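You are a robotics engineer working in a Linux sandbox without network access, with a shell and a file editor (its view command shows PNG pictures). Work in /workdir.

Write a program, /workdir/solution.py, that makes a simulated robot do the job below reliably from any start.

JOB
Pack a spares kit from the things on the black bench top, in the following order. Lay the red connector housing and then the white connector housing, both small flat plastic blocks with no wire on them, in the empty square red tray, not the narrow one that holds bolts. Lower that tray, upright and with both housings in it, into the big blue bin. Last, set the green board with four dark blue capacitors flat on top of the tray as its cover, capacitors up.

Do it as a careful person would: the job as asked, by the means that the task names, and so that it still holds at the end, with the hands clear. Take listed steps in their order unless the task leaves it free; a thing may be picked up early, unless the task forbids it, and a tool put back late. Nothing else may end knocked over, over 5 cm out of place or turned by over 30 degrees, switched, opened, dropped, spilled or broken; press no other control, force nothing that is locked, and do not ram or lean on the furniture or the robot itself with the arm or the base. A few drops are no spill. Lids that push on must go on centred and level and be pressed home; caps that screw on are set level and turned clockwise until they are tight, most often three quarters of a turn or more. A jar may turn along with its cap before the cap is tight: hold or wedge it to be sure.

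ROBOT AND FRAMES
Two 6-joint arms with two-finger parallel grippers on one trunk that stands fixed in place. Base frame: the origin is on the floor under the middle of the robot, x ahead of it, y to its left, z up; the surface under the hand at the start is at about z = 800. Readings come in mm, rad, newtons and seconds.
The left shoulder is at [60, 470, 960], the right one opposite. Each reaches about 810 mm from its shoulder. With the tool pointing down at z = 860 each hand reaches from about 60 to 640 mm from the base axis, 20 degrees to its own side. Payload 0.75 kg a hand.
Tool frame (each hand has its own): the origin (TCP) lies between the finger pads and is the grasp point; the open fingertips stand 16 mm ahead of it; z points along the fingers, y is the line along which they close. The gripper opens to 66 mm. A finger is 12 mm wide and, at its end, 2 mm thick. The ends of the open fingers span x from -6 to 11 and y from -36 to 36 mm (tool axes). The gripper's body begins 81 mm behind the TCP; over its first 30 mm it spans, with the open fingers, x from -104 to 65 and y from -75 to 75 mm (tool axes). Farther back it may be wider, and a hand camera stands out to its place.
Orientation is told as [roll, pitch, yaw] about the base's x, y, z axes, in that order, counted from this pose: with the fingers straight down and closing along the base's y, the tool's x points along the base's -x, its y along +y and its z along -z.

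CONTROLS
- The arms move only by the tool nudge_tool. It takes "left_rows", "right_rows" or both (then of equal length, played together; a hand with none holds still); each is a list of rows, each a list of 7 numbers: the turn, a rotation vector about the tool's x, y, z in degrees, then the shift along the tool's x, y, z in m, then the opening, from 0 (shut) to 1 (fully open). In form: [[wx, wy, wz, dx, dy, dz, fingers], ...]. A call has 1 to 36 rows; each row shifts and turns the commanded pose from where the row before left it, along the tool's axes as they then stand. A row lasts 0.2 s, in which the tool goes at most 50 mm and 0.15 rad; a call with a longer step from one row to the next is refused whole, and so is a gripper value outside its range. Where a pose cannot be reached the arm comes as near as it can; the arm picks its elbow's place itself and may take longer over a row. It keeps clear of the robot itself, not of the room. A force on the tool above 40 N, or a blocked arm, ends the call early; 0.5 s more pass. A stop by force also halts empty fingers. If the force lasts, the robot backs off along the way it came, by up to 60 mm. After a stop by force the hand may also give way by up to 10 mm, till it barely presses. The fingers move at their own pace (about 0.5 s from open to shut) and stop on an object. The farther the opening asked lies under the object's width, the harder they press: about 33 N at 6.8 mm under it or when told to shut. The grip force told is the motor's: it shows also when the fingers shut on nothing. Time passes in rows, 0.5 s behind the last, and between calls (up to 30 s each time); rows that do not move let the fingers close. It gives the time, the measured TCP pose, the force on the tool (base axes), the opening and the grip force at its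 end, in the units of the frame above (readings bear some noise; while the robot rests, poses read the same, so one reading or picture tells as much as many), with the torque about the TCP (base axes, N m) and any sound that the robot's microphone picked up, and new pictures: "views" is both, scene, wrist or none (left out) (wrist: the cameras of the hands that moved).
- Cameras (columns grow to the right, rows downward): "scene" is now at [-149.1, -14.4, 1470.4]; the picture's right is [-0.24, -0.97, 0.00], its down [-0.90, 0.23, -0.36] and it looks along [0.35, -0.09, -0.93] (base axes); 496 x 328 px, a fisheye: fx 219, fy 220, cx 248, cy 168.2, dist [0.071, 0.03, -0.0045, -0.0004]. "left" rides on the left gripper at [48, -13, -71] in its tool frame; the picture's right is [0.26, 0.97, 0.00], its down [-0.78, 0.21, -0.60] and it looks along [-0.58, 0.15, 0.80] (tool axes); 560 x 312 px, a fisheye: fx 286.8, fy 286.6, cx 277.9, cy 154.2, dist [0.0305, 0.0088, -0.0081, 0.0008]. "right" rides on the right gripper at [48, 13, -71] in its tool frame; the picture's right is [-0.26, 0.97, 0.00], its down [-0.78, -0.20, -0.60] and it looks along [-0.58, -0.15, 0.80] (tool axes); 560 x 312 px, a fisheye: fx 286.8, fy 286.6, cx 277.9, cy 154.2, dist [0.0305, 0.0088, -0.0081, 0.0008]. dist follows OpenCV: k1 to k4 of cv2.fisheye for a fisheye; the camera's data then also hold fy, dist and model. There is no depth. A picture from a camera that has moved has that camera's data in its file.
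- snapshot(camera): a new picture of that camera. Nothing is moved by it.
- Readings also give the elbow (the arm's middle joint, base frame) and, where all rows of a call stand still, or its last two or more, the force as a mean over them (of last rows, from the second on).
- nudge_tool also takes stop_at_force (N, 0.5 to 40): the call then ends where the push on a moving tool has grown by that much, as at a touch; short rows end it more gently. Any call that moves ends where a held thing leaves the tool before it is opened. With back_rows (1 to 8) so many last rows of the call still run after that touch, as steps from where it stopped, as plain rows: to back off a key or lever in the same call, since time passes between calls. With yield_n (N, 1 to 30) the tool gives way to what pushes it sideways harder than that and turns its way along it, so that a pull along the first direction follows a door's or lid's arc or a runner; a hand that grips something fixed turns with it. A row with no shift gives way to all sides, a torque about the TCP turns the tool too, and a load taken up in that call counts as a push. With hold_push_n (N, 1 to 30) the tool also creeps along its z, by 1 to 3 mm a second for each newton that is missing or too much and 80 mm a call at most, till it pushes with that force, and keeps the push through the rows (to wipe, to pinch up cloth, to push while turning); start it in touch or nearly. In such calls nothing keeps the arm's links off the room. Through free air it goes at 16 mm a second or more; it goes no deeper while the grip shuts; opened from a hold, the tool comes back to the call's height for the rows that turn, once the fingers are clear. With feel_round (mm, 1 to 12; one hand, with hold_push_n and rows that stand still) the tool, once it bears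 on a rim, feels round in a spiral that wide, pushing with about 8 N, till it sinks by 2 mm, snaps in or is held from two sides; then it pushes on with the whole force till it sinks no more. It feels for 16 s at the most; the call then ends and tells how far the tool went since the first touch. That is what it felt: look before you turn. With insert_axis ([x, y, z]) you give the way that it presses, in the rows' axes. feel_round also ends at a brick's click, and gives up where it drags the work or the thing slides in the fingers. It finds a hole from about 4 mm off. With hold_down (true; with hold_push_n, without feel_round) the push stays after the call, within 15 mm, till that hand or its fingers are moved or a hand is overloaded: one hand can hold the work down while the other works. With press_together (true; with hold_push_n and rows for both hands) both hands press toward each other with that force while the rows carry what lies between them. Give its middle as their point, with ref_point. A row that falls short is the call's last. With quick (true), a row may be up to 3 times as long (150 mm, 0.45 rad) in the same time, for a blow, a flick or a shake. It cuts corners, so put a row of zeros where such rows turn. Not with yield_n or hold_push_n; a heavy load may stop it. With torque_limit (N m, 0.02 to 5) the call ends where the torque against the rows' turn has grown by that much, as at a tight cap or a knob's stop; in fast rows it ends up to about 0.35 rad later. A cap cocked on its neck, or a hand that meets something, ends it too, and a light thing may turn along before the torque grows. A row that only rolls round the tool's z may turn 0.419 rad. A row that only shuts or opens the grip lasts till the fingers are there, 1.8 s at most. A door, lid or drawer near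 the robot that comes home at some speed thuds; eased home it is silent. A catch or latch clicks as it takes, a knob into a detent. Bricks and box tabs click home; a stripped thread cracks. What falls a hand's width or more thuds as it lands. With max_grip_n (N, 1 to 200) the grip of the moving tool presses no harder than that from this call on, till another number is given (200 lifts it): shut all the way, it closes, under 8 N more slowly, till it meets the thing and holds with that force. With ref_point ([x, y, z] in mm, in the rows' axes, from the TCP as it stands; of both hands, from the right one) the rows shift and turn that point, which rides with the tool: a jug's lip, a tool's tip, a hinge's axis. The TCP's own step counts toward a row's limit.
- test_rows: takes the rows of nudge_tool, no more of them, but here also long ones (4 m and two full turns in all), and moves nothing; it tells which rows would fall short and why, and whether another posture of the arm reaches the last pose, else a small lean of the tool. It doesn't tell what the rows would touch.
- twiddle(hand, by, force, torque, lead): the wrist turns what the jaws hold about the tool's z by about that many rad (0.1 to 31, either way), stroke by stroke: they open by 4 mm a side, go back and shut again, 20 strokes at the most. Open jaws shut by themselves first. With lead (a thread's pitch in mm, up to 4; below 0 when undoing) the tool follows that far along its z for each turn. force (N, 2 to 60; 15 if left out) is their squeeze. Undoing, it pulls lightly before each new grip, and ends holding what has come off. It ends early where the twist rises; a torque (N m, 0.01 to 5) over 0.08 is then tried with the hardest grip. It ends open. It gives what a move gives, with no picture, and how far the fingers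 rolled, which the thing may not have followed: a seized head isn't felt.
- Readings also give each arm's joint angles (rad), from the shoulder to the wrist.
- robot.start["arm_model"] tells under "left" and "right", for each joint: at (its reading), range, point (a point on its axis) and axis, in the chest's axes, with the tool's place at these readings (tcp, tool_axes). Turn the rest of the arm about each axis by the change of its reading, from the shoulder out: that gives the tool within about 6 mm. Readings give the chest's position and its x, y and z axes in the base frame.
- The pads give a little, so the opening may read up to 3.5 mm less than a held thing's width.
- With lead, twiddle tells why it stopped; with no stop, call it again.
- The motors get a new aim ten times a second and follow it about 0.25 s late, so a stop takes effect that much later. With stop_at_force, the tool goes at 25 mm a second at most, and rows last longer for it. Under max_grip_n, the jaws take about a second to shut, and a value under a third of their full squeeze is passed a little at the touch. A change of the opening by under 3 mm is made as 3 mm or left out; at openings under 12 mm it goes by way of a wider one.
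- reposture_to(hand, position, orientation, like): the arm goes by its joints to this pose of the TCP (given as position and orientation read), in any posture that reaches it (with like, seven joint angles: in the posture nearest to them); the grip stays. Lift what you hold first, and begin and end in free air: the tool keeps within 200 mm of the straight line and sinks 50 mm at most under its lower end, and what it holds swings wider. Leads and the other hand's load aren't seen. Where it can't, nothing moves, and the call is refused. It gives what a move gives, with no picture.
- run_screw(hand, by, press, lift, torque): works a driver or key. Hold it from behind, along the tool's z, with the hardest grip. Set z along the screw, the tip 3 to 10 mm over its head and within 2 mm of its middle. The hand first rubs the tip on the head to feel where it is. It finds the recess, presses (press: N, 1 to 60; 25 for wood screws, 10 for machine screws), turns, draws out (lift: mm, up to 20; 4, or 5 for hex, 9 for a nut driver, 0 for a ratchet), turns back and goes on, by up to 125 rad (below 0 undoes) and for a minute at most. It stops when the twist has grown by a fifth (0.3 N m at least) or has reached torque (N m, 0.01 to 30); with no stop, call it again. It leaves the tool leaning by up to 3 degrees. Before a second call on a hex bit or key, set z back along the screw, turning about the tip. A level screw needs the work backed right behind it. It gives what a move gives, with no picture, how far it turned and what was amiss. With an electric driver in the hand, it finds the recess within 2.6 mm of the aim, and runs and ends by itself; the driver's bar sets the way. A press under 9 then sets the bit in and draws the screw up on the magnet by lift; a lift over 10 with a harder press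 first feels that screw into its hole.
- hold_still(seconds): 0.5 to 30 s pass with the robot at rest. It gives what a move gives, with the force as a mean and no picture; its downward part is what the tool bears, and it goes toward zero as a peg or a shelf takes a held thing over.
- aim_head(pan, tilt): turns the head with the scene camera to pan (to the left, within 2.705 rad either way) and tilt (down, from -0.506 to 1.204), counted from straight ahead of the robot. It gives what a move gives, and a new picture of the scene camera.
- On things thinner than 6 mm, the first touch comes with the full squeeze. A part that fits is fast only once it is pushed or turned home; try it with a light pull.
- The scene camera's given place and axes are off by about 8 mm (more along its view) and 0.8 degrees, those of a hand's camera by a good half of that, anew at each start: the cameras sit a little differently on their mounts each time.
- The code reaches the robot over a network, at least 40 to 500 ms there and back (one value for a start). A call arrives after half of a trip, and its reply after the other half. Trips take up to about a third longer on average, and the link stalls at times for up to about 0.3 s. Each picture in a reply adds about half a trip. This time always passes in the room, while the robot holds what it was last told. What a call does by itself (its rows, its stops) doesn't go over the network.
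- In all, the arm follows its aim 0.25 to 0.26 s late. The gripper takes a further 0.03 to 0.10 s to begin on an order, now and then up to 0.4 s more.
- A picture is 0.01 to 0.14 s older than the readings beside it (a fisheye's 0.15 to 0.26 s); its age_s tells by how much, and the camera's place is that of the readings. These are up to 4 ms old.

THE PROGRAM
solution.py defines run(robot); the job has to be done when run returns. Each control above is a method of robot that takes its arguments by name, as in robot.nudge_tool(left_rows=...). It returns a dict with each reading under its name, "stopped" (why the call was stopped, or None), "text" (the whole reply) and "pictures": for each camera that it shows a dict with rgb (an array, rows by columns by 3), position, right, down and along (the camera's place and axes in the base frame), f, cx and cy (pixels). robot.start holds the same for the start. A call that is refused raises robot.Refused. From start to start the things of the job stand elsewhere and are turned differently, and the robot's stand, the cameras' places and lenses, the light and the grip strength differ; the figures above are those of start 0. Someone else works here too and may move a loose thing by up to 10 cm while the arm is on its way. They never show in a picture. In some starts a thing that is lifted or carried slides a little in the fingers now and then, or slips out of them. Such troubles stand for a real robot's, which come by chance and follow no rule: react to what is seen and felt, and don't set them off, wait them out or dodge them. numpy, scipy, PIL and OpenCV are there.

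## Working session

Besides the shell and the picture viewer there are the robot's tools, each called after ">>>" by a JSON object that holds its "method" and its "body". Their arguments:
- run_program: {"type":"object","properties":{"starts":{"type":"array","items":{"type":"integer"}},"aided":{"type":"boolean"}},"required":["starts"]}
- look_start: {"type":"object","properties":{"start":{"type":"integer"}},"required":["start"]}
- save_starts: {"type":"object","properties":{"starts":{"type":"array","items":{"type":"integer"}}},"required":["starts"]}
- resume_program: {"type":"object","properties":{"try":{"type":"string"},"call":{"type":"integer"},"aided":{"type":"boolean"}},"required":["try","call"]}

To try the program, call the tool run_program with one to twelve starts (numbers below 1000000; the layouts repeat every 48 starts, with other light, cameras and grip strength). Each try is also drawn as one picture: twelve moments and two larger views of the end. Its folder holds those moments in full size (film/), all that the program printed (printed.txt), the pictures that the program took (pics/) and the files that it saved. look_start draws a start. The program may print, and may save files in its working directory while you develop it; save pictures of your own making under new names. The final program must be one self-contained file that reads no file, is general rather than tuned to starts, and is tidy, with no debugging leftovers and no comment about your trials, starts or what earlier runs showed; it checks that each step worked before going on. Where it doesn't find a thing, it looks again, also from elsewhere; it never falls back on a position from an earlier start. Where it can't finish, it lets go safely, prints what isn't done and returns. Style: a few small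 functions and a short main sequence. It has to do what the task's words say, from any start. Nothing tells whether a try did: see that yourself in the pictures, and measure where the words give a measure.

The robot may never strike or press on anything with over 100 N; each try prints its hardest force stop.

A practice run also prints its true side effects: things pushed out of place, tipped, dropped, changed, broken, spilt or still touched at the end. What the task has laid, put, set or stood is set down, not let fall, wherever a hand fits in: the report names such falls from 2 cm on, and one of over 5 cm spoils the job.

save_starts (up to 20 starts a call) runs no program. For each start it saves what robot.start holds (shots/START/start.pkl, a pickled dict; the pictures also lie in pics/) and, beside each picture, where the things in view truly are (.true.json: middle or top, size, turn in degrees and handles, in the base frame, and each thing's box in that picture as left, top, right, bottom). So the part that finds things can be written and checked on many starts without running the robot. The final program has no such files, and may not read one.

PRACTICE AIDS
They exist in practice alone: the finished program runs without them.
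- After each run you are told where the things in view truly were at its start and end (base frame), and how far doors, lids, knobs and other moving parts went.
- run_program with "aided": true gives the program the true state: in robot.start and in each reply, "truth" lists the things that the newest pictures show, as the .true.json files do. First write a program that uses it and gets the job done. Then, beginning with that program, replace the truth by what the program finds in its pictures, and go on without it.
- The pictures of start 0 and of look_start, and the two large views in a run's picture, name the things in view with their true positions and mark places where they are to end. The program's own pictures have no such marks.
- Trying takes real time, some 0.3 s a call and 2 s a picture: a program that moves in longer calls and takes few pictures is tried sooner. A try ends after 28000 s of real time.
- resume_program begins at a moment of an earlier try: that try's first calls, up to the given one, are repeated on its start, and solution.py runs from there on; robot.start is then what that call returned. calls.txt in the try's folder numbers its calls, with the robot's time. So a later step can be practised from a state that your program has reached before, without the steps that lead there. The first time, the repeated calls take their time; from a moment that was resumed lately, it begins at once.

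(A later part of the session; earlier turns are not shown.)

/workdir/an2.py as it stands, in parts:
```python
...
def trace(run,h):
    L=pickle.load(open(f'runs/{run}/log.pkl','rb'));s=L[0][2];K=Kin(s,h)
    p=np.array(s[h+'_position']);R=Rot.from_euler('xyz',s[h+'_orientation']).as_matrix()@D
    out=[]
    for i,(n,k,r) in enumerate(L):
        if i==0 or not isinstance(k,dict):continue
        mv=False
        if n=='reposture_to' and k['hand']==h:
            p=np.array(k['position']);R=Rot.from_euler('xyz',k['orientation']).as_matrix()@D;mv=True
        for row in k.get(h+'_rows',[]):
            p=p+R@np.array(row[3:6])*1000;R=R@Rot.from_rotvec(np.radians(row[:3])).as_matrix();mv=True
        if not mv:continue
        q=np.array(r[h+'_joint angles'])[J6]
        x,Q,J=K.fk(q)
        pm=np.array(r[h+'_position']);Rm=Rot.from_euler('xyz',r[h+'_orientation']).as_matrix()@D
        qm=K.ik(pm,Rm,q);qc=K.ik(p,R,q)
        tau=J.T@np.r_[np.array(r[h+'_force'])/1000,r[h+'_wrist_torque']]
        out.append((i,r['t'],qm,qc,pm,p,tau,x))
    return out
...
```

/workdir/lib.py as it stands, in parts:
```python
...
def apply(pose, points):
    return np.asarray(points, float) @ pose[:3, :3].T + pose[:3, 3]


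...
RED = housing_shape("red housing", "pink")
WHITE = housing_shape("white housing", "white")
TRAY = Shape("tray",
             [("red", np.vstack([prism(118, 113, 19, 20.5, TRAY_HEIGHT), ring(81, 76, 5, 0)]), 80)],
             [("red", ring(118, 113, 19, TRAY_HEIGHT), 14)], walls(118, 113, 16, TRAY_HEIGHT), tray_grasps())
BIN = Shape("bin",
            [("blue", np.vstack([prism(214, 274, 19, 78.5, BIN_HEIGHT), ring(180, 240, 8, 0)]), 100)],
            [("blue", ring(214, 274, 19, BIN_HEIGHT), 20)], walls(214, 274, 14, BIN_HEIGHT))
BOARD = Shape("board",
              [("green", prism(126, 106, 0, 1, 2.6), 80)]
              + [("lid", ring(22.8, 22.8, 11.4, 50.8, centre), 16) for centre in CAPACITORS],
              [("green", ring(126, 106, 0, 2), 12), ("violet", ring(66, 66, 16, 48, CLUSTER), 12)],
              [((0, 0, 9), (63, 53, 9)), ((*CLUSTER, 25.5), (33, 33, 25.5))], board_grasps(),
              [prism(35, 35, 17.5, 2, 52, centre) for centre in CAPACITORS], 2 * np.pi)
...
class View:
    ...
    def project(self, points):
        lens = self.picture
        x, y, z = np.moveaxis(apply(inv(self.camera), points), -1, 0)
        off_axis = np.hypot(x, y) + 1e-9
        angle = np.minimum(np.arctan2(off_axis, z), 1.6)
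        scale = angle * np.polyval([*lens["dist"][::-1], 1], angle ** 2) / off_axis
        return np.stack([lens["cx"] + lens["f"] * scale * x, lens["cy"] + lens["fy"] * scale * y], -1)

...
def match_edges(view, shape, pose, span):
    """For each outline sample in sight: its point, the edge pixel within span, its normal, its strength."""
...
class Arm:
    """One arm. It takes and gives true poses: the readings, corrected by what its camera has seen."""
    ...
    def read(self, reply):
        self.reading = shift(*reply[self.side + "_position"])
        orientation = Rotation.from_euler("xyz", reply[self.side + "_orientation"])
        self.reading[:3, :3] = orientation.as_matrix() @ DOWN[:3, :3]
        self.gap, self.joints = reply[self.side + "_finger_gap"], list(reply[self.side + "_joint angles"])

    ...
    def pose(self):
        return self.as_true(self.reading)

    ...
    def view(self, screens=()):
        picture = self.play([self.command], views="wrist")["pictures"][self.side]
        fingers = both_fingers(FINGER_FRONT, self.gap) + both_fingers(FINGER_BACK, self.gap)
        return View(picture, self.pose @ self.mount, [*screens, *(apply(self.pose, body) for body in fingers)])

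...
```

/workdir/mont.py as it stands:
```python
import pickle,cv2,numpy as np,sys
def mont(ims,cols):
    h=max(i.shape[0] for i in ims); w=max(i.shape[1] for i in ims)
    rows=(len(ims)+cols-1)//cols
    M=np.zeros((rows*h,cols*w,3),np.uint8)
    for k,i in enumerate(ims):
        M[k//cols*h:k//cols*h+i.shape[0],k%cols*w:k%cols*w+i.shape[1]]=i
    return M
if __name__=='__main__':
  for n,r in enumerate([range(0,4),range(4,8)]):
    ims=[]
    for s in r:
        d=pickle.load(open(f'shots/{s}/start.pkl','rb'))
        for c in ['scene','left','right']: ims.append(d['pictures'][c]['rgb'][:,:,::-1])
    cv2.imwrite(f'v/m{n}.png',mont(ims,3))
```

```bash
cd /workdir && (python3 t_plan.py 3 18 > v/p1.txt & python3 t_plan.py 18 32 > v/p2.txt; wait; cat v/p1.txt v/p2.txt)
```

```text
3 5s re:l 2.3 l13 o34 s425/539 | wh:l 3.0 l24 o34 s405/531 | tr:r 1.2 l21 o30 s516/500 | bo~:l 0.8 l0 o66 s283/517[270.   0.] | bo:r 0.4 l0 o66 s506/399
4 3s re:l 2.9 l13 o34 s440/551 | wh:l 3.3 l13 o34 s397/585 | tr:r 1.0 l21 o30 s448/418 | bo~:l 0.8 l0 o66 s475/501[270.   0.] | bo:r 0.5 l0 o66 s524/351
5 3s re:l 2.5 l24 o34 s503/520 | wh:l 2.8 l0 o34 s502/575 | tr:r 2.1 l21 o30 s572/513 | bo~:l 0.8 l0 o66 s438/517[270.   0.] | bo:r 0.5 l0 o66 s506/457
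6 3s re:r 2.8 l24 o34 s546/517 | wh:r 2.6 l0 o34 s438/572 | tr:r 1.9 l24 o30 s547/334 | bo~:l 0.8 l0 o66 s413/520[270. -20.] | bo:r 0.4 l0 o66 s505/370
7 4s re:r 2.4 l0 o34 s485/564 | wh:r 2.7 l0 o34 s474/584 | tr:r 2.2 l21 o30 s509/427 | bo~:l 1.1 l0 o66 s521/517[270.   0.] | bo:r 0.5 l0 o66 s506/296
8 4s re:l 1.9 l0 o34 s505/540 | wh:l 3.5 l24 o34 s558/542 | tr:r 2.9 l21 o30 s586/418 | bo~:l 0.8 l0 o66 s377/517[270.   0.] | bo:r 0.5 l0 o66 s506/320
9 3s re:l 2.9 l24 o34 s449/578 | wh:r 3.5 l13 o48 s474/572 | tr:r 1.7 l21 o30 s524/414 | bo~:l 0.9 l0 o66 s414/518[270.   0.] | bo:r 0.6 l0 o66 s505/488
10 5s re:l 2.0 l0 o34 s473/565 | wh:r 2.9 l13 o34 s406/574 | tr:r 2.2 l21 o30 s515/431 | bo~:l 0.9 l0 o66 s322/518[270.   0.] | bo:r 0.5 l0 o66 s506/452
11 4s re:l 2.2 l0 o34 s401/538 | wh:l 2.5 l0 o34 s417/570 | tr:r 2.5 l24 o30 s572/376 | bo~:l 1.1 l0 o66 s336/481[270.  40.] | bo:r 0.8 l0 o66 s543/475
12 3s re:l 2.6 l24 o34 s496/538 | wh:r 4.4 l24 o48 s442/560 | tr:r 1.8 l21 o30 s545/411 | bo~:l 0.8 l0 o66 s364/518[270.   0.] | bo:r 0.5 l0 o66 s506/310
13 3s re:r 3.0 l13 o34 s509/565 | wh:r 3.5 l0 o48 s509/575 | tr:r 1.2 l21 o30 s514/396 | bo~:l 1.0 l0 o66 s516/499[270.  20.] | bo:r 0.5 l0 o66 s524/323
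14 3s re:l 2.0 l0 o34 s497/536 | wh:l 2.6 l13 o34 s483/523 | tr:r 3.4 l24 o30 s551/378 | bo~:l 1.1 l0 o66 s431/481[270.  40.] | bo:r 0.8 l0 o66 s543/493
15 3s re:r 3.2 l0 o34 s587/550 | wh:r 2.7 l13 o34 s403/537 | tr:r 1.5 l21 o30 s558/352 | bo~:l 0.8 l0 o66 s405/518[270.   0.] | bo:r 0.5 l0 o66 s506/286
16 4s re:l 2.6 l13 o34 s418/552 | wh:r 2.7 l13 o34 s512/530 | tr:r 1.1 l21 o30 s471/392 | bo~:l 0.8 l0 o66 s312/517[270.   0.] | bo:r 0.5 l0 o66 s506/366
17 3s re:l 2.8 l13 o34 s425/578 | wh:l 3.6 l24 o34 s489/572 | tr:r 2.2 l24 o30 s564/481 | bo~:l 0.8 l0 o66 s400/520[270. -20.] | bo:r 0.4 l0 o66 s505/384
18 1s re:l 2.7 l24 o34 s446/549 | wh:r 3.6 l13 o48 s395/580 | tr:r 1.9 l21 o30 s555/407 | bo:r 2.2 l10 o66 s587/467
19 4s re:l 1.8 l0 o34 s407/560 | wh:l 3.0 l13 o34 s512/556 | tr:r 2.2 l21 o30 s512/456 | bo~:l 0.9 l0 o66 s372/499[270.  20.] | bo:r 0.6 l0 o66 s524/324
20 4s re:r 2.5 l13 o34 s563/495 | wh:r 2.0 l0 o34 s454/503 | tr:r 2.0 l21 o30 s444/449 | bo~:l 0.8 l0 o66 s330/518[270.   0.] | bo:r 0.5 l0 o66 s506/332
21 3s re:l 1.9 l0 o34 s387/564 | wh:l 3.7 l24 o34 s573/534 | tr:r 2.3 l24 o30 s569/443 | bo~:l 0.8 l0 o66 s359/518[270.   0.] | bo:r 0.4 l0 o66 s506/333
22 4s re:l 1.9 l0 o34 s441/524 | wh:l 2.8 l13 o34 s501/515 | tr:r 2.3 l24 o30 s574/383 | bo~:l 0.8 l0 o66 s415/518[270.   0.] | bo:r 0.4 l0 o66 s506/300
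23 3s re:l 3.8 l24 o48 s461/577 | wh:l 3.0 l13 o34 s409/583 | tr:r 1.5 l21 o30 s537/492 | bo~:l 0.8 l0 o66 s314/518[270.   0.] | bo:r 0.5 l0 o66 s506/375
24 3s re:l 2.0 l0 o34 s529/553 | wh:l 2.7 l13 o34 s484/540 | tr:r 1.5 l21 o30 s561/384 | bo~:l 0.9 l0 o66 s440/499[270.  20.] | bo:r 0.6 l0 o66 s524/487
25 6s re:l 3.8 l34 o34 s425/561 | wh:r 2.8 l0 o34 s467/584 | tr:r 1.3 l21 o30 s501/421 | bo~:l 0.8 l0 o66 s374/520[270. -20.] | bo:r 0.4 l0 o66 s505/335
26 3s re:l 1.6 l0 o34 s447/525 | wh:l 2.7 l0 o34 s540/555 | tr:r 1.8 l21 o30 s567/381 | bo~:l 0.9 l0 o66 s368/517[270.   0.] | bo:r 0.6 l0 o66 s506/497
27 3s re:l 3.6 l24 o34 s436/578 | wh:r 4.1 l24 o34 s446/588 | tr:r 2.1 l21 o30 s577/393 | bo~:l 0.9 l0 o66 s394/518[270.   0.] | bo:r 0.6 l0 o66 s506/512
28 3s re:r 1.7 l0 o34 s476/479 | wh:r 2.0 l0 o34 s394/509 | tr:r 0.9 l21 o30 s453/260 | bo~:l 1.1 l0 o66 s540/518[270.   0.] | bo:r 0.4 l0 o66 s506/330
29 3s re:r 2.6 l24 o34 s540/452 | wh:r 2.3 l0 o48 s494/495 | tr:r 1.4 l21 o30 s415/414 | bo~:l 0.8 l0 o66 s407/518[270.   0.] | bo:r 0.5 l0 o66 s506/352
30 4s re:r 3.2 l13 o34 s530/587 | wh:r 3.5 l24 o34 s438/579 | tr:r 2.2 l21 o30 s528/409 | bo~:l 1.0 l0 o66 s448/518[270.   0.] | bo:r 0.7 l0 o66 s506/510
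31 3s re:l 2.6 l13 o34 s439/574 | wh:r 3.3 l13 o48 s430/559 | tr:r 1.6 l21 o30 s563/345 | bo~:l 0.8 l0 o66 s313/518[270.   0.] | bo:r 0.4 l0 o66 s506/440
```

>>> {"method": "run_program", "body": {"starts": [1,4], "aided": true}}

```text
start 1: the program ran to its end; ended at 318 s after 177 calls; force stops 0; side effects: none; picture: runs/008_start1/film.png
truly, at the start (base frame, mm): connector housing middle [280.0, -57.0, 804.0], turned 178.0 degrees; red connector tray top [472.0, 87.0, 803.0], turned -74.0 degrees; connector housing middle [275.0, 52.0, 804.0], turned 146.0 degrees; red connector tray middle [472.0, 87.0, 811.0], turned -74.0 degrees; blue rework bin middle [369.0, -328.0, 840.0], turned 83.0 degrees; capacitor board middle [317.0, 246.0, 825.0], turned 22.0 degrees; brass nut middle [540.0, 280.0, 807.0], turned -80.0 degrees; hex bolt middle [545.0, 295.0, 808.0], turned -109.0 degrees; hex bolt middle [560.0, 275.0, 808.0], turned -74.0 degrees; red bolt tray middle [569.0, 288.0, 811.0], turned -91.0 degrees
truly, at the end (base frame, mm): red connector tray top [333.0, -331.0, 807.0], turned 84.0 degrees; red connector tray middle [333.0, -331.0, 815.0], turned 84.0 degrees; blue rework bin middle [369.0, -328.0, 840.0], turned 83.0 degrees; capacitor board middle [325.0, -326.0, 851.0], turned 85.0 degrees; first spare panel lamp wire connector middle [260.0, -638.0, 1009.0], turned -117.0 degrees; first spare panel lamp twisted wires middle [257.0, -672.0, 1002.0]; first spare panel arc force wire connector middle [277.0, -685.0, 1054.0], turned -136.0 degrees; first spare panel arc force twisted wires middle [265.0, -700.0, 1018.0]; first spare panel current twisted wires middle [231.0, -716.0, 1015.0]; bare chassis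 fan rotor middle [434.0, -676.0, 923.0], turned to -0.0 degrees (shut 0.0, open 360.0); front panel middle [230.0, -712.0, 905.0], turned -90.0 degrees; first spare panel meter twisted wires middle [290.0, -760.0, 1044.0]; hex bolt middle [545.0, 295.0, 808.0], turned -109.0 degrees; brass nut middle [569.0, 303.0, 807.0], turned 172.0 degrees; hex bolt middle [560.0, 275.0, 808.0], turned -74.0 degrees; red bolt tray middle [569.0, 288.0, 811.0], turned -91.0 degrees
truly, parts that move: bare chassis fan rotor turns from 0 (shut) to 360 (open) degrees: -0 at the start, -0 to -0 on the way, -0 at the end; bare chassis breaker toggle turns from -25 (shut) to 25 (open) degrees: -25 at the start, -25 to -25 on the way, -25 at the end; driver bit slides from 0 (shut) to 3 (open) mm: 0 at the start, 0 to 0 on the way, 0 at the end; left pallet stop turns from 0 (shut) to 175 (open) degrees: -0 at the start, -0 to -0 on the way, -0 at the end; right pallet stop turns from 0 (shut) to 175 (open) degrees: -0 at the start, -0 to -0 on the way, -0 at the end; driver direction switch turns from 0 (shut) to 90 (open) degrees: 0 at the start, 0 to 0 on the way, 0 at the end; coupler sleeve slides from 0 (shut) to 4 (open) mm: -0 at the start, -0 to -0 on the way, -0 at the end

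start 4: the program ran to its end; ended at 298 s after 195 calls; force stops 0; side effects: none; picture: runs/008_start4/film.png
truly, at the start (base frame, mm): connector housing middle [305.0, 60.0, 804.0], turned -30.0 degrees; red connector tray top [411.0, -32.0, 803.0], turned -57.0 degrees; connector housing middle [313.0, 109.0, 804.0], turned -58.0 degrees; red connector tray middle [411.0, -32.0, 811.0], turned -57.0 degrees; blue rework bin middle [339.0, -272.0, 840.0], turned 91.0 degrees; capacitor board middle [437.0, 153.0, 825.0], turned -13.0 degrees; brass nut middle [540.0, 280.0, 807.0], turned -80.0 degrees; hex bolt middle [545.0, 295.0, 808.0], turned -109.0 degrees; hex bolt middle [560.0, 275.0, 808.0], turned -74.0 degrees; driver bit middle [694.0, -114.0, 818.0], slid to 0.0 (shut 0.0, open 3.0); red bolt tray middle [569.0, 288.0, 811.0], turned -91.0 degrees; brass nut middle [569.0, 303.0, 807.0], turned 172.0 degrees; hex bolt middle [580.0, 296.0, 808.0], turned 155.0 degrees; current knob middle [787.0, -196.0, 960.0], turned to 0.0 degrees (shut -135.0, open 135.0); hex bolt middle [595.0, 285.0, 808.0], turned 149.0 degrees
truly, at the end (base frame, mm): red connector tray top [383.0, -279.0, 807.0], turned -90.0 degrees; red connector tray middle [383.0, -279.0, 815.0], turned -90.0 degrees; blue rework bin middle [339.0, -272.0, 840.0], turned 91.0 degrees; capacitor board middle [379.0, -280.0, 851.0], turned 92.0 degrees; first spare panel lamp wire connector middle [260.0, -638.0, 1009.0], turned -117.0 degrees; first spare panel lamp twisted wires middle [257.0, -672.0, 1002.0]; first spare panel arc force wire connector middle [277.0, -685.0, 1054.0], turned -136.0 degrees; first spare panel arc force twisted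 wires middle [265.0, -700.0, 1018.0]; first spare panel current twisted wires middle [231.0, -716.0, 1015.0]; bare chassis fan rotor middle [434.0, -676.0, 923.0], turned to -0.0 degrees (shut 0.0, open 360.0); front panel middle [230.0, -712.0, 905.0], turned -90.0 degrees; first spare panel meter twisted wires middle [290.0, -760.0, 1044.0]; brass nut middle [540.0, 280.0, 807.0], turned -80.0 degrees; hex bolt middle [545.0, 295.0, 808.0], turned -109.0 degrees; brass nut middle [569.0, 303.0, 807.0], turned 172.0 degrees; hex bolt middle [560.0, 275.0, 808.0], turned -74.0 degrees
truly, parts that move: driver bit slides from 0 (shut) to 3 (open) mm: 0 at the start, 0 to 0 on the way, 0 at the end; current knob turns from -135 (shut) to 135 (open) degrees: 0 at the start, 0 to 0 on the way, 0 at the end; bare chassis fan rotor turns from 0 (shut) to 360 (open) degrees: -0 at the start, -0 to -0 on the way, -0 at the end; bare chassis breaker toggle turns from -25 (shut) to 25 (open) degrees: -25 at the start, -25 to -25 on the way, -25 at the end; right pallet stop turns from 0 (shut) to 175 (open) degrees: -0 at the start, -0 to -0 on the way, -0 at the end; driver direction switch turns from 0 (shut) to 90 (open) degrees: 0 at the start, 0 to 0 on the way, 0 at the end; left pallet stop turns from 0 (shut) to 175 (open) degrees: -0 at the start, -0 to -0 on the way, -0 at the end; coupler sleeve slides from 0 (shut) to 4 (open) mm: -0 at the start, -0 to -0 on the way, -0 at the end
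155 Trying again: the board is not where it was.
```

```bash
cd /workdir && cat runs/008_start1/notes.txt; echo; cat runs/008_start4/notes.txt
```

```text
 11 sight l board r130 first 0.95/0.91 best 0.95/0.91 at [325.3 255.4 797.7] yaw 18.1 tilt 3.4 moved 15.2 err [8.3 9.4] -3.9 tw [0. 0. 0.] 0.0
 13 sight l board r130 first 0.97/0.98 best 0.97/0.98 at [324.6 242.6 800. ] yaw 18.1 tilt 0.0 moved 5.5 err [ 7.6 -3.4] -3.9 tw [-2.2  2.2  0. ] 0.4
 15 sight l board r130 first 0.96/0.75 best 0.96/0.75 at [318.4 246.9 800. ] yaw 18.1 tilt 0.0 moved 2.2 err [1.4 0.9] -3.9 tw [-3.2  1.4 -0. ] 1.0
 18 sight r bin r130 first 1.00/0.59 best 1.00/0.59 at [ 367.8 -342.6  797.7] yaw 80.9 tilt 2.2 moved 17.9 err [ -1.2 -14.6] -2.1 tw [0. 0. 0.] 0.0
 20 sight r bin r130 first 1.00/0.63 best 1.00/0.63 at [ 374.4 -332.9  800. ] yaw 80.9 tilt 0.0 moved 2.4 err [ 5.4 -4.9] -2.1 tw [ 1.4 -1.4  0. ] -0.4
 22 sight r bin r130 first 1.00/0.64 best 1.00/0.64 at [ 372.4 -334.9  800. ] yaw 81.0 tilt 0.0 moved 0.6 err [ 3.4 -6.9] -2.0 tw [ 2.4 -0.9 -0. ] -0.2
 25 sight l tray r130 first 1.00/0.94 best 1.00/0.94 at [474.9  88.2 800. ] yaw 107.1 tilt 0.0 moved 14.1 err [2.9 1.2] 1.1 tw [-2.9  2.5  4.4] -1.9
 27 sight l white r130 first 0.93/1.00 best 0.93/1.00 at [280.3  48.9 800.6] yaw 141.1 tilt 0.0 moved 20.4 err [ 5.3 -3.1] -4.9 tw [-2.9  2.5  4.4] -1.9
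 30 sight r red h r130 first 0.00/1.00 best 1.00/1.00 at [289.3 -61.3 801.2] yaw -2.3 tilt 0.0 moved 22.8 err [ 9.3 -4.3] -0.3 tw [ 2.4 -0.8  1.5] -0.2
 30 PICK left red housing grasp [3] lean 24 open 34 t 58.6
 34 sight l red h r0 first 0.72/1.00 best 0.72/1.00 at [289.  -62.  803.5] yaw -1.1 tilt 0.1 moved 0.8 err [ 9. -5.] 0.9 tw [-2.9  2.5  4.4] -1.9
 37 lower l from [ 0.5  0.7 22.5] to [-0.8  0.7 -0.9] lead [-0.1 -2.8  4. ] calls 3 stretch 551
 38 grip 0 gap 12.8 force 31.7
 40 carry underside [30, 43] lead [ 2.4 -2.5 22.9] gap 12.8
 41 sight l tray r0 first 1.00/0.53 best 1.00/0.53 at [471.8  82.8 800. ] yaw 105.7 tilt 0.0 moved 6.2 err [-0.2 -4.2] -0.3 tw [-2.9  2.4  4.4] -1.9
 42 carry underside [58] lead [ 4.7 -2.2  8.2] gap 12.8
 46 lower l from [-1.6 -0.2 25.6] to [1.1 0.5 1.1] lead [-0.1 -1.5  2.9] calls 3 stretch 498
 47 grip 22 gap 22.0 force 1.2
 50 sight l tray r130 first 1.00/1.00 best 1.00/1.00 at [474.7  87.9 800. ] yaw 107.2 tilt 0.0 moved 5.9 err [2.7 0.9] 1.2 tw [-2.8  2.4  4.4] -1.9
 52 sight l red h r130 first 1.00/1.00 best 1.00/1.00 at [485.8  83.  804.2] yaw -27.3 tilt 0.0 moved 5.0 err [ 2.8 -0. ] 1.7 tw [-2.8  2.4  4.4] -1.9
 54 sight l white r130 first 1.00/1.00 best 1.00/1.00 at [281.   49.4 800.8] yaw 146.4 tilt 0.1 moved 0.9 err [ 6.  -2.6] 0.4 tw [-2.8  2.4  4.4] -1.9
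 54 PICK left white housing grasp [7] lean 0 open 48 t 99.4
 57 sight l white r0 first 1.00/1.00 best 1.00/1.00 at [276.6  49.7 799.5] yaw 146.1 tilt 0.1 moved 4.5 err [ 1.6 -2.3] 0.1 tw [-2.8  2.4  4.4] -1.9
 60 lower l from [ 3.6 -0.3 28.5] to [-0.5 -0.1  0.8] lead [-0.6  0.3  1.2] calls 3 stretch 481
 61 grip 0 gap 26.8 force 32.2
 63 carry underside [40, 58] lead [ 2.9 -2.   7.5] gap 26.8
 64 sight l tray r0 first 1.00/0.31 best 1.00/0.31 at [473.3  87.5 799.3] yaw 105.6 tilt 0.4 moved 1.4 err [1.3 0.5] -0.4 tw [-2.8  2.4  4.4] -1.9
 65 carry underside [58] lead [ 3.3 -3.3  8.4] gap 26.8
 75 lower l from [-1.4  1.4 24.8] to [-0.6 -0.1  1.7] lead [-3.   3.1 -4.8] calls 9 stretch 558
 76 grip 36 gap 35.6 force 0.0
 79 sight l tray r130 first 1.00/0.95 best 1.00/0.95 at [472.9  89.5 800. ] yaw 106.4 tilt 0.0 moved 2.0 err [2.9 1.5] 1.4 tw [-2.8  2.3  4.4] -1.7
 81 sight l red h r130 first 1.00/1.00 best 1.00/1.00 at [484.   84.7 803.5] yaw -27.2 tilt 0.0 moved 0.3 err [3.  0.7] 2.8 tw [-2.8  2.3  4.4] -1.7
 83 sight l white r130 first 0.90/1.00 best 0.90/1.00 at [457.5  82.9 799.8] yaw -73.8 tilt 0.5 moved 1.9 err [ 5.5 -2.1] 1.2 tw [-2.8  2.3  4.4] -1.7
 85 sight l tray r130 first 1.00/0.94 best 1.00/0.94 at [473.2  89.5 800. ] yaw 106.4 tilt 0.0 moved 0.3 err [3.2 1.5] 1.4 tw [-2.8  2.2  4.4] -2.1
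 85 PICK right tray grasp [27] lean 24 open 30 t 149.4
 89 sight r tray r0 first 1.00/0.55 best 1.00/0.55 at [472.1  85.3 800. ] yaw 103.5 tilt 0.0 moved 4.3 err [ 2.1 -2.7] -1.5 tw [ 1.9 -0.6  1.5] 3.4
 93 lower r from [-0.3 -2.9 27.4] to [-1.1 -0.3 -1.5] lead [1.5 3.2 8.8] calls 4 stretch 581
 94 grip 0 gap 1.8 force 32.4
 97 carry underside [82, 107, 107] lead [ 1.9  0.1 17.1] gap 1.8
 98 sight r bin r0 first 0.73/0.26 best 0.73/0.26 at [ 371.1 -339.4  799.6] yaw 83.2 tilt 0.2 moved 7.2 err [  2.1 -11.4] 0.2 tw [ 1.9 -0.6  1.5] 3.4
 99 carry underside [110] lead [-0.1 -2.8 14.2] gap 1.8
103 lower r from [ 0.1  1.1 28. ] to [ 0.6 -0.6  7.1] lead [-0.   0.  -5.9] calls 3 stretch 438
104 grip 28 gap 26.0 force 0.1
107 sight r bin r130 first 1.00/0.56 best 1.00/0.56 at [ 372.5 -332.8  800. ] yaw 82.4 tilt 0.0 moved 6.8 err [ 3.5 -4.8] -0.6 tw [ 1.7 -1.1  1.5] 0.0
109 sight r tray r130 first 1.00/1.00 best 1.00/1.00 at [ 336.3 -334.   803. ] yaw -96.9 tilt 0.0 moved 6.4 err [ 2.3 -3. ] -0.9 tw [ 2.3 -1.1  1.5] -3.2
111 sight r red h r130 first 0.70/1.00 best 0.70/1.00 at [ 328.5 -325.8  805.2] yaw 129.9 tilt 0.0 moved 0.8 err [ 4.5 -2.8] 0.9 tw [ 2.3 -1.1  1.5] -3.2
113 sight r white r130 first 0.68/1.00 best 0.68/1.00 NONE tw [ 2.3 -1.1  1.5] -3.2
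117 sight r white r130 first 0.70/1.00 best 0.70/1.00 at [ 358.1 -335.5  800.1] yaw 83.4 tilt 0.0 moved 10.2 err [ 7.1 -1.5] -0.6 tw [ 2.3 -1.1  1.5] -3.2
120 sight l board r130 first 0.96/0.96 best 0.96/0.96 at [324.6 248.9 800. ] yaw 22.5 tilt 0.0 moved 0.6 err [7.6 2.9] 0.5 tw [-2.9  1.7  4.4] 0.4
120 PICK left board grasp [0] lean 0 open 66.0 t 219.1
123 sight l board r0 first 0.92/0.62 best 0.92/0.62 at [322.1 248.3 800. ] yaw 21.3 tilt 0.0 moved 2.6 err [5.1 2.3] -0.7 tw [-2.4  1.5  4.4] 0.9
128 lower l from [ 1.9  1.1 40.3] to [-0.6 -0.3 -0.6] lead [-0.1  0.3  1.4] calls 5 stretch 334
129 grip 0 gap 59.6 force 31.8
131 carry underside [48, 55] lead [-0.6 -4.  10.6] gap 59.6
137 lower l from [ 1.4  0.6 24.3] to [-1.2 -1.6  1.4] lead [ 2.8  1.9 -0.2] calls 5 stretch 523
138 grip 66.0 gap 66.0 force 0.0
142 sight r board r130 first 0.96/0.90 best 0.96/0.90 at [271.9  -3.7 800. ] yaw 45.6 tilt 0.0 moved 4.2 err [ 6.9 -2.7] -1.4 tw [2.8 0.3 1.5] 1.4
144 sight r bin r130 first 1.00/0.55 best 1.00/0.55 at [ 372.6 -331.6  800. ] yaw 82.3 tilt 0.0 moved 1.2 err [ 3.6 -3.6] -0.7 tw [ 2.  -1.   1.5] -0.1
146 sight r tray r130 first 1.00/1.00 best 1.00/1.00 at [ 336.  -335.2  803. ] yaw -96.7 tilt 0.0 moved 2.5 err [ 2.  -4.2] -0.7 tw [ 1.9 -0.9  1.5] -2.4
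148 sight r red h r130 first 0.70/1.00 best 0.70/1.00 at [ 328.5 -326.4  804.6] yaw 130.0 tilt 0.1 moved 0.7 err [ 4.5 -3.4] 1.0 tw [ 1.9 -0.9  1.5] -2.4
150 sight r white r130 first 0.68/1.00 best 0.68/1.00 NONE tw [ 1.9 -0.9  1.5] -2.4
154 sight r white r130 first 0.88/1.00 best 0.88/1.00 at [ 356.8 -336.3  800.6] yaw 87.4 tilt 0.0 moved 8.9 err [ 5.8 -2.3] 3.4 tw [ 1.9 -0.9  1.5] -2.4
156 sight r board r130 first 0.96/0.90 best 0.96/0.90 at [271.7  -4.3 800. ] yaw 45.5 tilt 0.0 moved 0.6 err [ 6.7 -3.3] -1.5 tw [2.7 0.4 1.5] 1.3
156 PICK right board grasp [0] lean 0 open 66.0 t 282.1
159 sight r board r0 first 0.90/0.76 best 0.90/0.76 at [271.7  -5.3 800. ] yaw 45.9 tilt 0.0 moved 1.0 err [ 6.7 -4.3] -1.1 tw [2.6 0.4 1.5] 2.3
163 lower r from [ 1.3 -0.2 40.2] to [-0.   0.1  0.9] lead [-1.8  1.5  2.1] calls 4 stretch 509
164 grip 0 gap 60.2 force 32.2
166 carry underside [93, 118] lead [ 0.7 -0.2  6.5] gap 60.2
167 sight r bin r0 first 0.86/0.37 best 0.86/0.37 at [ 364.6 -322.9  802.9] yaw 82.4 tilt 2.1 moved 11.8 err [-4.4  5.1] -0.6 tw [2.6 0.4 1.5] 2.3
168 carry underside [121] lead [2.1 3.3 3.3] gap 60.2
172 lower r from [-0.  -0.5 30.6] to [-0.9 -0.   0.8] lead [ 0.5  0.2 -1.1] calls 3 stretch 304
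173 grip 66.0 gap 66.0 force 0.2
176 sight r board r130 first 0.96/0.94 best 0.96/0.94 at [ 329.4 -329.   825. ] yaw 83.8 tilt 0.0 moved 2.7 err [ 4.4 -3. ] -1.2 tw [ 2.2 -0.8  1.5] -0.9
177 END t 317.6 cpu 13

 11 sight l board r130 first 0.39/0.92 best 0.97/0.95 at [433.3 146.6 800.5] yaw -9.7 tilt 3.1 moved 21.3 err [-3.7 -6.4] 3.3 tw [0. 0. 0.] 0.0
 13 sight l board r130 first 0.96/0.90 best 0.96/0.90 at [436.8 157.6 800. ] yaw -9.8 tilt 0.0 moved 4.6 err [-0.2  4.6] 3.2 tw [ 2.4 -2.4  0. ] -0.6
 15 sight l board r130 first 0.98/0.84 best 0.98/0.84 at [442.4 152.6 800. ] yaw -9.8 tilt 0.0 moved 3.0 err [ 5.4 -0.4] 3.2 tw [ 2.6 -1.9 -0. ] -0.3
 18 sight r bin r130 first 1.00/0.54 best 1.00/0.54 at [ 339.8 -267.6  800. ] yaw 94.1 tilt 0.0 moved 13.4 err [0.8 4.4] 3.1 tw [0.9 1.2 0. ] -0.2
 20 sight r bin r130 first 1.00/0.58 best 1.00/0.58 at [ 337.6 -270.2  800. ] yaw 94.1 tilt 0.0 moved 3.4 err [-1.4  1.8] 3.1 tw [1.3 0.9 0. ] -1.2
 22 sight r bin r130 first 1.00/0.60 best 1.00/0.60 at [ 341.1 -265.2  800. ] yaw 94.1 tilt 0.0 moved 2.7 err [2.1 6.8] 3.1 tw [ 0.9  1.3 -0. ] -0.8
 24 sight r tray r130 first 1.00/1.00 best 1.00/1.00 at [411.2 -30.1 800. ] yaw 121.9 tilt 0.0 moved 13.0 err [0.2 1.9] -1.1 tw [ 0.8  1.4 -3.5] -2.4
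 27 sight l white r130 first 0.05/1.00 best 1.00/1.00 at [308.9 110.6 801. ] yaw 121.2 tilt 0.1 moved 12.7 err [-4.1  1.6] -0.8 tw [ 2.5 -2.  -4.3] -0.3
 29 sight l red h r130 first 0.17/1.00 best 1.00/1.00 at [300.9  62.4 801.9] yaw 150.2 tilt 0.1 moved 11.7 err [-4.1  2.4] 0.2 tw [ 2.5 -2.  -4.3] -0.3
 29 PICK left red housing grasp [15] lean 13 open 34 t 48.5
 32 sight l red h r0 first 1.00/1.00 best 1.00/1.00 at [305.6  63.5 801.1] yaw 150.4 tilt 0.0 moved 4.8 err [0.6 3.5] 0.4 tw [ 2.5 -2.  -4.3] -0.3
 35 lower l from [-4.4  0.6 26.5] to [ 1.1 -0.8  0.4] lead [ 2.1 -0.8  2.5] calls 3 stretch 435
 36 grip 0 gap 12.7 force 33.0
 38 carry underside [42, 59] lead [ 3.7 -2.5  7.4] gap 12.7
 39 sight l tray r0 first 1.00/0.41 best 1.00/0.41 at [409.7 -29.4 800.5] yaw 122.6 tilt 0.2 moved 1.7 err [-1.3  2.6] -0.4 tw [ 2.5 -2.  -4.3] -0.3
 40 carry underside [58] lead [ 2.1 -4.4  8.4] gap 12.7
 46 lower l from [-0.3  1.3 25.9] to [ 1.4 -1.3  3.5] lead [-4.2  1.  -7.2] calls 5 stretch 545
 47 grip 22 gap 21.7 force 0.1
 51 sight r tray r130 first 1.00/1.00 best 1.00/1.00 at [411.  -30.6 800. ] yaw 121.9 tilt 0.0 moved 1.7 err [0.  1.4] -1.1 tw [ 0.7  1.6 -3.5] -2.8
 53 sight r red h r130 first 0.97/1.00 best 0.97/1.00 at [401.2 -15.3 803. ] yaw 121.6 tilt 0.2 moved 1.2 err [1.2 2.7] -1.4 tw [ 0.7  1.6 -3.5] -2.8
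 56 sight l white r130 first 1.00/1.00 best 1.00/1.00 at [308.8 110.4 801.6] yaw 121.5 tilt 0.1 moved 0.2 err [-4.2  1.4] -0.5 tw [ 2.5 -2.  -4.3] -0.3
 56 PICK left white housing grasp [15] lean 13 open 34 t 88.0
 59 sight l white r0 first 1.00/1.00 best 1.00/1.00 at [314.2 110.8 801.5] yaw 122.4 tilt 0.1 moved 5.4 err [1.2 1.8] 0.4 tw [ 2.5 -2.  -4.3] -0.3
 63 sight l white r0 first 1.00/1.00 best 1.00/1.00 at [314.4 110.4 801.3] yaw 122.3 tilt 0.1 moved 0.5 err [1.4 1.4] 0.3 tw [ 2.5 -2.  -4.3] -0.3
 66 lower l from [-0.   1.1 26.6] to [-0.9 -0.3  0. ] lead [ 1.3 -1.3  1.9] calls 3 stretch 394
 67 grip 0 gap 13.0 force 33.3
 69 carry underside [44, 58] lead [ 2.9 -5.1  8. ] gap 12.7
 70 sight l tray r0 first 1.00/0.61 best 1.00/0.61 at [409.8 -29.8 800. ] yaw 122.4 tilt 0.0 moved 1.4 err [-1.2  2.2] -0.6 tw [ 2.4 -2.3 -4.3] -2.5
 71 carry underside [56] lead [ 0.5 -5.3  9.6] gap 12.7
 74 lower l from [ 1.1  3.1 24.7] to [-0.4  0.1  1.4] lead [ 0.6 -4.7  7.6] calls 2 stretch 580
 75 grip 22 gap 21.7 force 0.1
 79 sight r tray r130 first 1.00/1.00 best 1.00/1.00 at [411.4 -29.7 800. ] yaw 121.9 tilt 0.0 moved 1.6 err [0.4 2.3] -1.1 tw [ 1.   1.3 -3.5] -3.4
 81 sight r red h r130 first 0.97/1.00 best 0.97/1.00 at [401.8 -14.4 802.7] yaw 121.5 tilt 0.2 moved 0.2 err [1.8 3.6] -1.5 tw [ 1.   1.3 -3.5] -3.4
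 83 sight r white r130 first 0.70/1.00 best 0.70/1.00 at [420.3 -42.9 802.3] yaw 122.4 tilt 0.0 moved 1.3 err [1.3 3.1] -0.6 tw [ 1.   1.3 -3.5] -3.4
 85 sight r tray r130 first 1.00/0.96 best 1.00/0.96 at [410.9 -30.2 800. ] yaw 122.0 tilt 0.0 moved 0.7 err [-0.1  1.8] -1.0 tw [ 0.8  1.5 -3.5] -2.6
 85 PICK right tray grasp [25] lean 21 open 30 t 125.0
 88 sight r tray r0 first 1.00/0.49 best 1.00/0.49 at [407.7 -27.3 798.1] yaw 122.7 tilt 0.5 moved 4.4 err [-3.3  4.7] -0.3 tw [ 0.8  1.5 -3.5] -2.6
 92 lower r from [ 2.2 -3.4 35. ] to [-0.6  0.   0.5] lead [0.4 1.9 1.2] calls 4 stretch 448
 93 grip 0 gap 1.9 force 32.5
 96 carry underside [96, 119, 120] lead [2.5 2.  4.3] gap 1.9
 97 sight r bin r0 first 0.63/0.35 best 0.63/0.35 NONE tw [ 0.8  1.5 -3.5] -2.6
 98 carry underside [137] lead [ 1.8  1.9 16.5] gap 1.9
 99 sight r bin r130 first 0.73/0.48 best 0.73/0.48 at [ 341.3 -276.   792. ] yaw 91.2 tilt 2.2 moved 4.6 err [ 2.3 -4. ] 0.2 tw [ 0.8  1.5 -3.5] -2.6
100 carry underside [115] lead [1.  0.8 9. ] gap 1.9
104 lower r from [-1.3 -1.3 29.7] to [3.6 1.9 8.6] lead [-3.2 -1.3 -9.1] calls 3 stretch 274
105 grip 28 gap 26.7 force 0.0
108 sight r bin r130 first 1.00/0.52 best 1.00/0.52 at [ 341.5 -272.4  800. ] yaw 90.7 tilt 0.0 moved 3.6 err [ 2.5 -0.4] -0.3 tw [ 1.1  1.2 -3.5] -0.2
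110 sight r tray r130 first 1.00/1.00 best 1.00/1.00 at [ 384.  -279.1  803. ] yaw 90.2 tilt 0.0 moved 8.4 err [1.  0.9] -0.8 tw [ 1.3  1.3 -3.5] -3.5
112 sight r red h r130 first 1.00/1.00 best 1.00/1.00 at [ 382.2 -260.2  805.6] yaw 90.3 tilt 0.2 moved 1.8 err [2.2 1.8] 0.3 tw [ 1.3  1.3 -3.5] -3.5
114 sight r white r130 first 0.78/1.00 best 0.78/1.00 at [ 382.9 -294.7  804.1] yaw 90.3 tilt 0.0 moved 1.7 err [3.9 1.3] -1.7 tw [ 1.3  1.3 -3.5] -3.5
117 sight l board r130 first 0.97/0.98 best 0.97/0.98 at [436.1 150.8 800. ] yaw -14.1 tilt 0.0 moved 0.4 err [-0.9 -2.2] -1.1 tw [ 2.3 -2.4 -4.3] -0.4
117 PICK left board grasp [0] lean 0 open 66.0 t 181.2
120 sight l board r0 first 0.93/0.67 best 0.93/0.67 at [438.1 153.3 800. ] yaw -13.3 tilt 0.0 moved 3.3 err [1.1 0.3] -0.3 tw [ 2.1 -2.2 -4.3] -0.2
124 lower l from [-2.  -1.9 40.5] to [0.4 0.8 0.2] lead [ 0.4 -0.7  2. ] calls 4 stretch 477
125 grip 0 gap 59.5 force 32.7
127 carry underside [37, 56] lead [ 0.2 -4.5  9.6] gap 59.5
133 lower l from [ 0.1  2.6 24.4] to [ 0.6 -1.   0.9] lead [-1.2 -1.4  2.2] calls 5 stretch 514
134 grip 66.0 gap 66.0 force 0.0
138 sight r board r130 first 0.97/0.90 best 0.97/0.90 at [273.2   0.7 800. ] yaw 45.9 tilt 0.0 moved 3.3 err [2.2 4.7] -1.1 tw [ 0.7  1.2 -3.5] 0.2
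140 sight r bin r130 first 1.00/0.51 best 1.00/0.51 at [ 341.9 -271.7  800. ] yaw 90.6 tilt 0.0 moved 0.8 err [2.9 0.3] -0.4 tw [ 1.2  1.2 -3.5] -0.9
142 sight r tray r130 first 1.00/0.99 best 1.00/0.99 at [ 384.  -278.9  803. ] yaw 90.0 tilt 0.0 moved 0.6 err [1.  1.1] -1.0 tw [ 1.5  1.4 -3.5] -3.6
144 sight r red h r130 first 1.00/1.00 best 1.00/1.00 at [ 382.2 -259.5  805.9] yaw 90.1 tilt 0.3 moved 0.5 err [2.2 2.5] 0.1 tw [ 1.5  1.4 -3.5] -3.6
146 sight r white r130 first 0.75/1.00 best 0.75/1.00 at [ 382.1 -293.7  803.3] yaw 93.6 tilt 0.1 moved 1.1 err [3.1 2.3] 1.6 tw [ 1.5  1.4 -3.5] -3.6
149 sight l board r130 first 0.95/0.79 best 0.95/0.79 at [268.7  -4.6 800. ] yaw 45.7 tilt 0.0 moved 7.0 err [-2.3 -0.6] -1.3 tw [ 1.2 -3.2 -4.3] -0.7
149 PICK right board grasp [0] lean 0 open 66.0 t 227.9
153 sight r board r0 first 0.06/0.75 best 0.06/0.75 NONE tw [ 1.5  1.4 -3.5] -3.6
155 PRINT Trying again: the board is not where it was.
158 sight r board r130 first 0.08/0.90 best 0.95/0.82 at [355.1  46.4 800. ] yaw 40.4 tilt 0.0 moved 100.3 err [2.1 4.4] -0.6 tw [ 0.8  1.6 -3.5] 1.6
160 sight r bin r130 first 1.00/0.52 best 1.00/0.52 at [ 341.2 -271.8  800. ] yaw 90.5 tilt 0.0 moved 0.7 err [2.2 0.2] -0.5 tw [ 1.   1.3 -3.5] -0.3
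162 sight r tray r130 first 1.00/1.00 best 1.00/1.00 at [ 384.7 -279.3  803. ] yaw 90.1 tilt 0.0 moved 1.4 err [1.7 0.7] -0.9 tw [ 1.4  1.2 -3.5] -3.8
164 sight r red h r130 first 1.00/1.00 best 1.00/1.00 at [ 382.9 -260.3  806.4] yaw 90.2 tilt 0.3 moved 0.4 err [2.9 1.7] 0.2 tw [ 1.4  1.2 -3.5] -3.8
166 sight r white r130 first 0.70/1.00 best 0.70/1.00 at [ 383.1 -294.3  803. ] yaw 91.2 tilt 0.1 moved 0.3 err [4.1 1.7] -0.8 tw [ 1.4  1.2 -3.5] -3.8
169 sight l board r130 first 0.87/0.77 best 0.87/0.77 at [352.   41.7 800. ] yaw 40.4 tilt 0.0 moved 5.7 err [-1.  -0.3] -0.6 tw [ 1.9 -2.9 -4.3] -0.5
169 PICK right board grasp [0] lean 0 open 66.0 t 257.8
173 sight r board r0 first 0.95/0.78 best 0.95/0.78 at [354.6  46.  800. ] yaw 40.6 tilt 0.0 moved 5.1 err [1.6 4. ] -0.4 tw [ 0.8  1.3 -3.5] 1.4
177 sight r board r0 first 0.94/0.76 best 0.94/0.76 at [354.6  46.1 800. ] yaw 40.6 tilt 0.0 moved 0.1 err [1.6 4.1] -0.4 tw [ 0.8  1.4 -3.5] 1.5
181 lower r from [-2.2 -4.1 33.4] to [-1.1 -1.7 -6. ] lead [ 2.9  3.3 14.9] calls 4 stretch 584
182 grip 0 gap 60.1 force 32.6
184 carry underside [86, 113] lead [ 0.2 -0.6 11.3] gap 59.8
185 sight r bin r0 first 0.89/0.37 best 0.89/0.37 at [ 337.6 -272.2  800.9] yaw 90.9 tilt 0.8 moved 3.6 err [-1.4 -0.2] -0.1 tw [ 0.8  1.4 -3.5] 1.5
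186 carry underside [119] lead [2.8 1.7 4.7] gap 59.8
190 lower r from [-1.4 -0.7 28.1] to [-0.   0.   0.8] lead [1.5 0.2 0.8] calls 3 stretch 365
191 grip 66.0 gap 66.0 force 0.0
194 sight r board r130 first 0.95/0.96 best 0.95/0.96 at [ 382.1 -279.3  825. ] yaw 91.7 tilt 0.0 moved 1.0 err [3.1 0.7] -0.3 tw [ 1.4  0.9 -3.5] -0.8
195 END t 297.6 cpu 16
```

View /workdir/runs/008_start1/film.png

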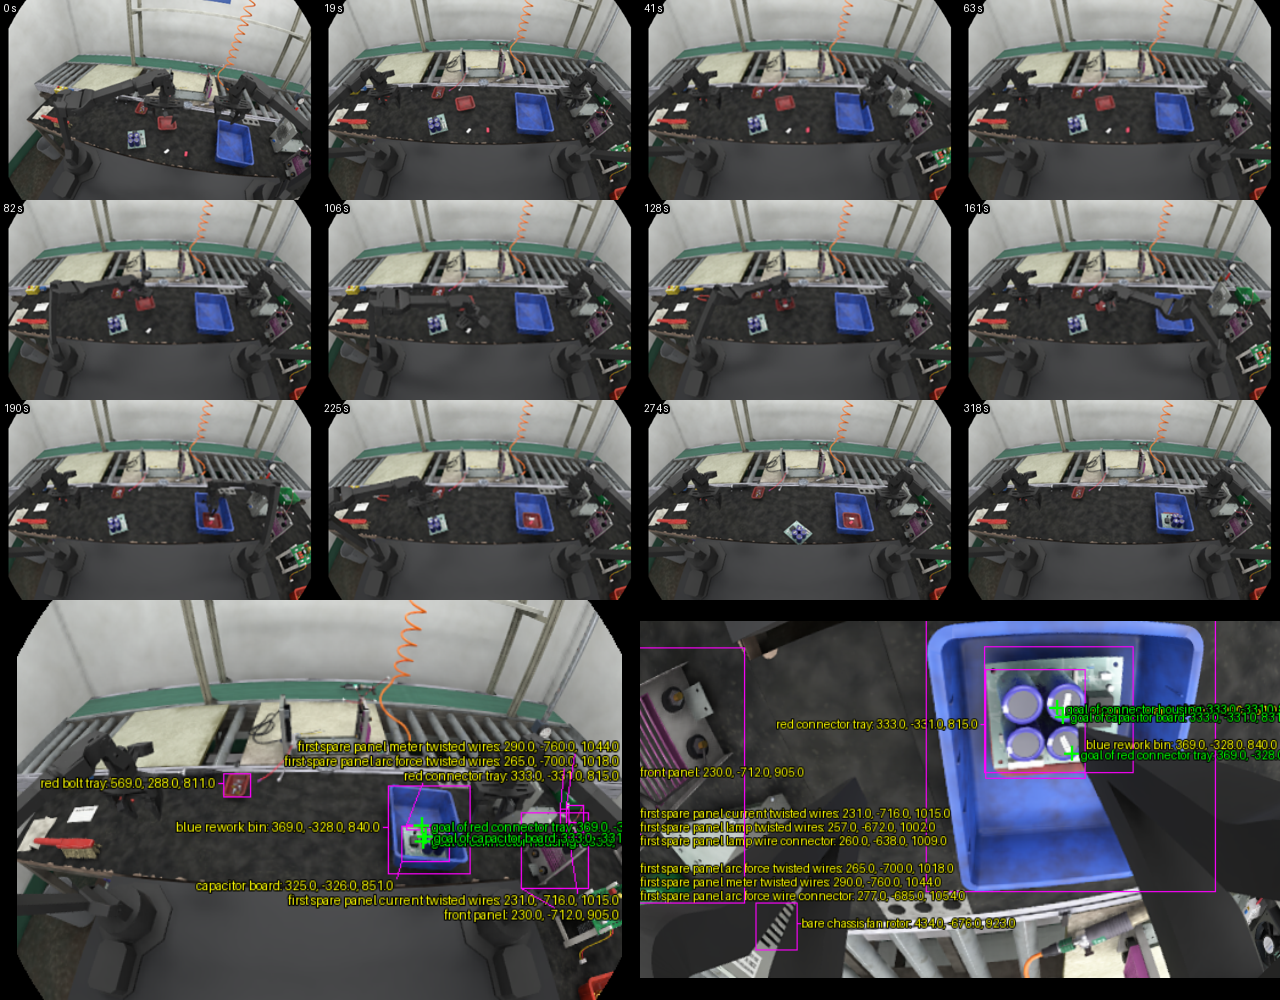

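```bash
cd /workdir && cat > sv.py <<'E'
"""sv.py RUN:idx[,idx] ... [z=zoom] [c=cols]: draw the best fit of these sights"""
from lib import *
import pickle,sys
from mont import mont
SH={s.name:s for s in (RED,WHITE,TRAY,BIN,BOARD)}
_c={}
def load(run):
    if run not in _c:_c[run]=pickle.load(open(f'runs/{run}/log.pkl','rb')),pickle.load(open(f'runs/{run}/sights.pkl','rb'))
    return _c[run]
def rebuild(run,s):
    L,_=load(run)
    class R:start=L[0][2]
    a=Arm(R,s['side']);a.twist,a.rise,a.mount=s['twist'],s['rise'],s['mount'];r=L[s['i']][2];a.read(r);a.play=lambda *x,**k:r
    return a,a.view(s['screens'])
def draw(v,shape,pose,zoom=1,crop=None,tag=''):
    im=v.picture['rgb'][:,:,::-1].copy();im[v.clear<.5]=im[v.clear<.5]*.6+(50,50,0)
    im=cv2.resize(im,None,fx=zoom,fy=zoom,interpolation=cv2.INTER_CUBIC)
    if pose is not None:
        pts,edges,normals,st=match_edges(v,shape,pose,2)
        if len(pts):
            u=v.project(apply(pose,pts));ok=(st>10)&(np.abs(((u-edges)*normals).sum(1))<1.2)
            for p,o in zip(u,ok):cv2.circle(im,tuple(((p+.5)*zoom-.5).round().astype(int)),1 if zoom<3 else 1,(0,255,0) if o else (0,255,255),-1)
        if crop:
            c=((v.project(pose[:3,3])+.5)*zoom).astype(int);im=cv2.getRectSubPix(im,(crop,crop),tuple(map(float,c)))
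    cv2.putText(im,tag,(4,14),0,.5,(0,255,255),1);return im
if __name__=='__main__':
    o=dict(a.split('=') for a in sys.argv[1:] if '=' in a);z=float(o.get('z',1));ims=[]
    for a in sys.argv[1:]:
        if '=' in a:continue
        run,idx=a.split(':')
        for i in map(int,idx.split(',')):
            s=[s for s in load(run)[1] if s['i']==i][0];arm,v=rebuild(run,s);b=max(s['fits'],key=lambda f:f[1]*(f[2]>s['least']))
            ims.append(draw(v,SH[s['shape']],b[0],z,int(o.get('crop',0)),f'{run[-6:]} {i} {s["shape"]} {b[1]:.2f}'))
    cv2.imwrite('v/a.png',mont(ims,int(o.get('c',3))))
E
python3 sv.py 008_start1:34,83,111,113,150 008_start4:81,83,112,114,166 z=5 crop=300 c=5 && cp v/a.png v/b.png && python3 sv.py 008_start1:41,64,89,98,167,159 008_start4:97,99,185
```

```text
(no output)
```

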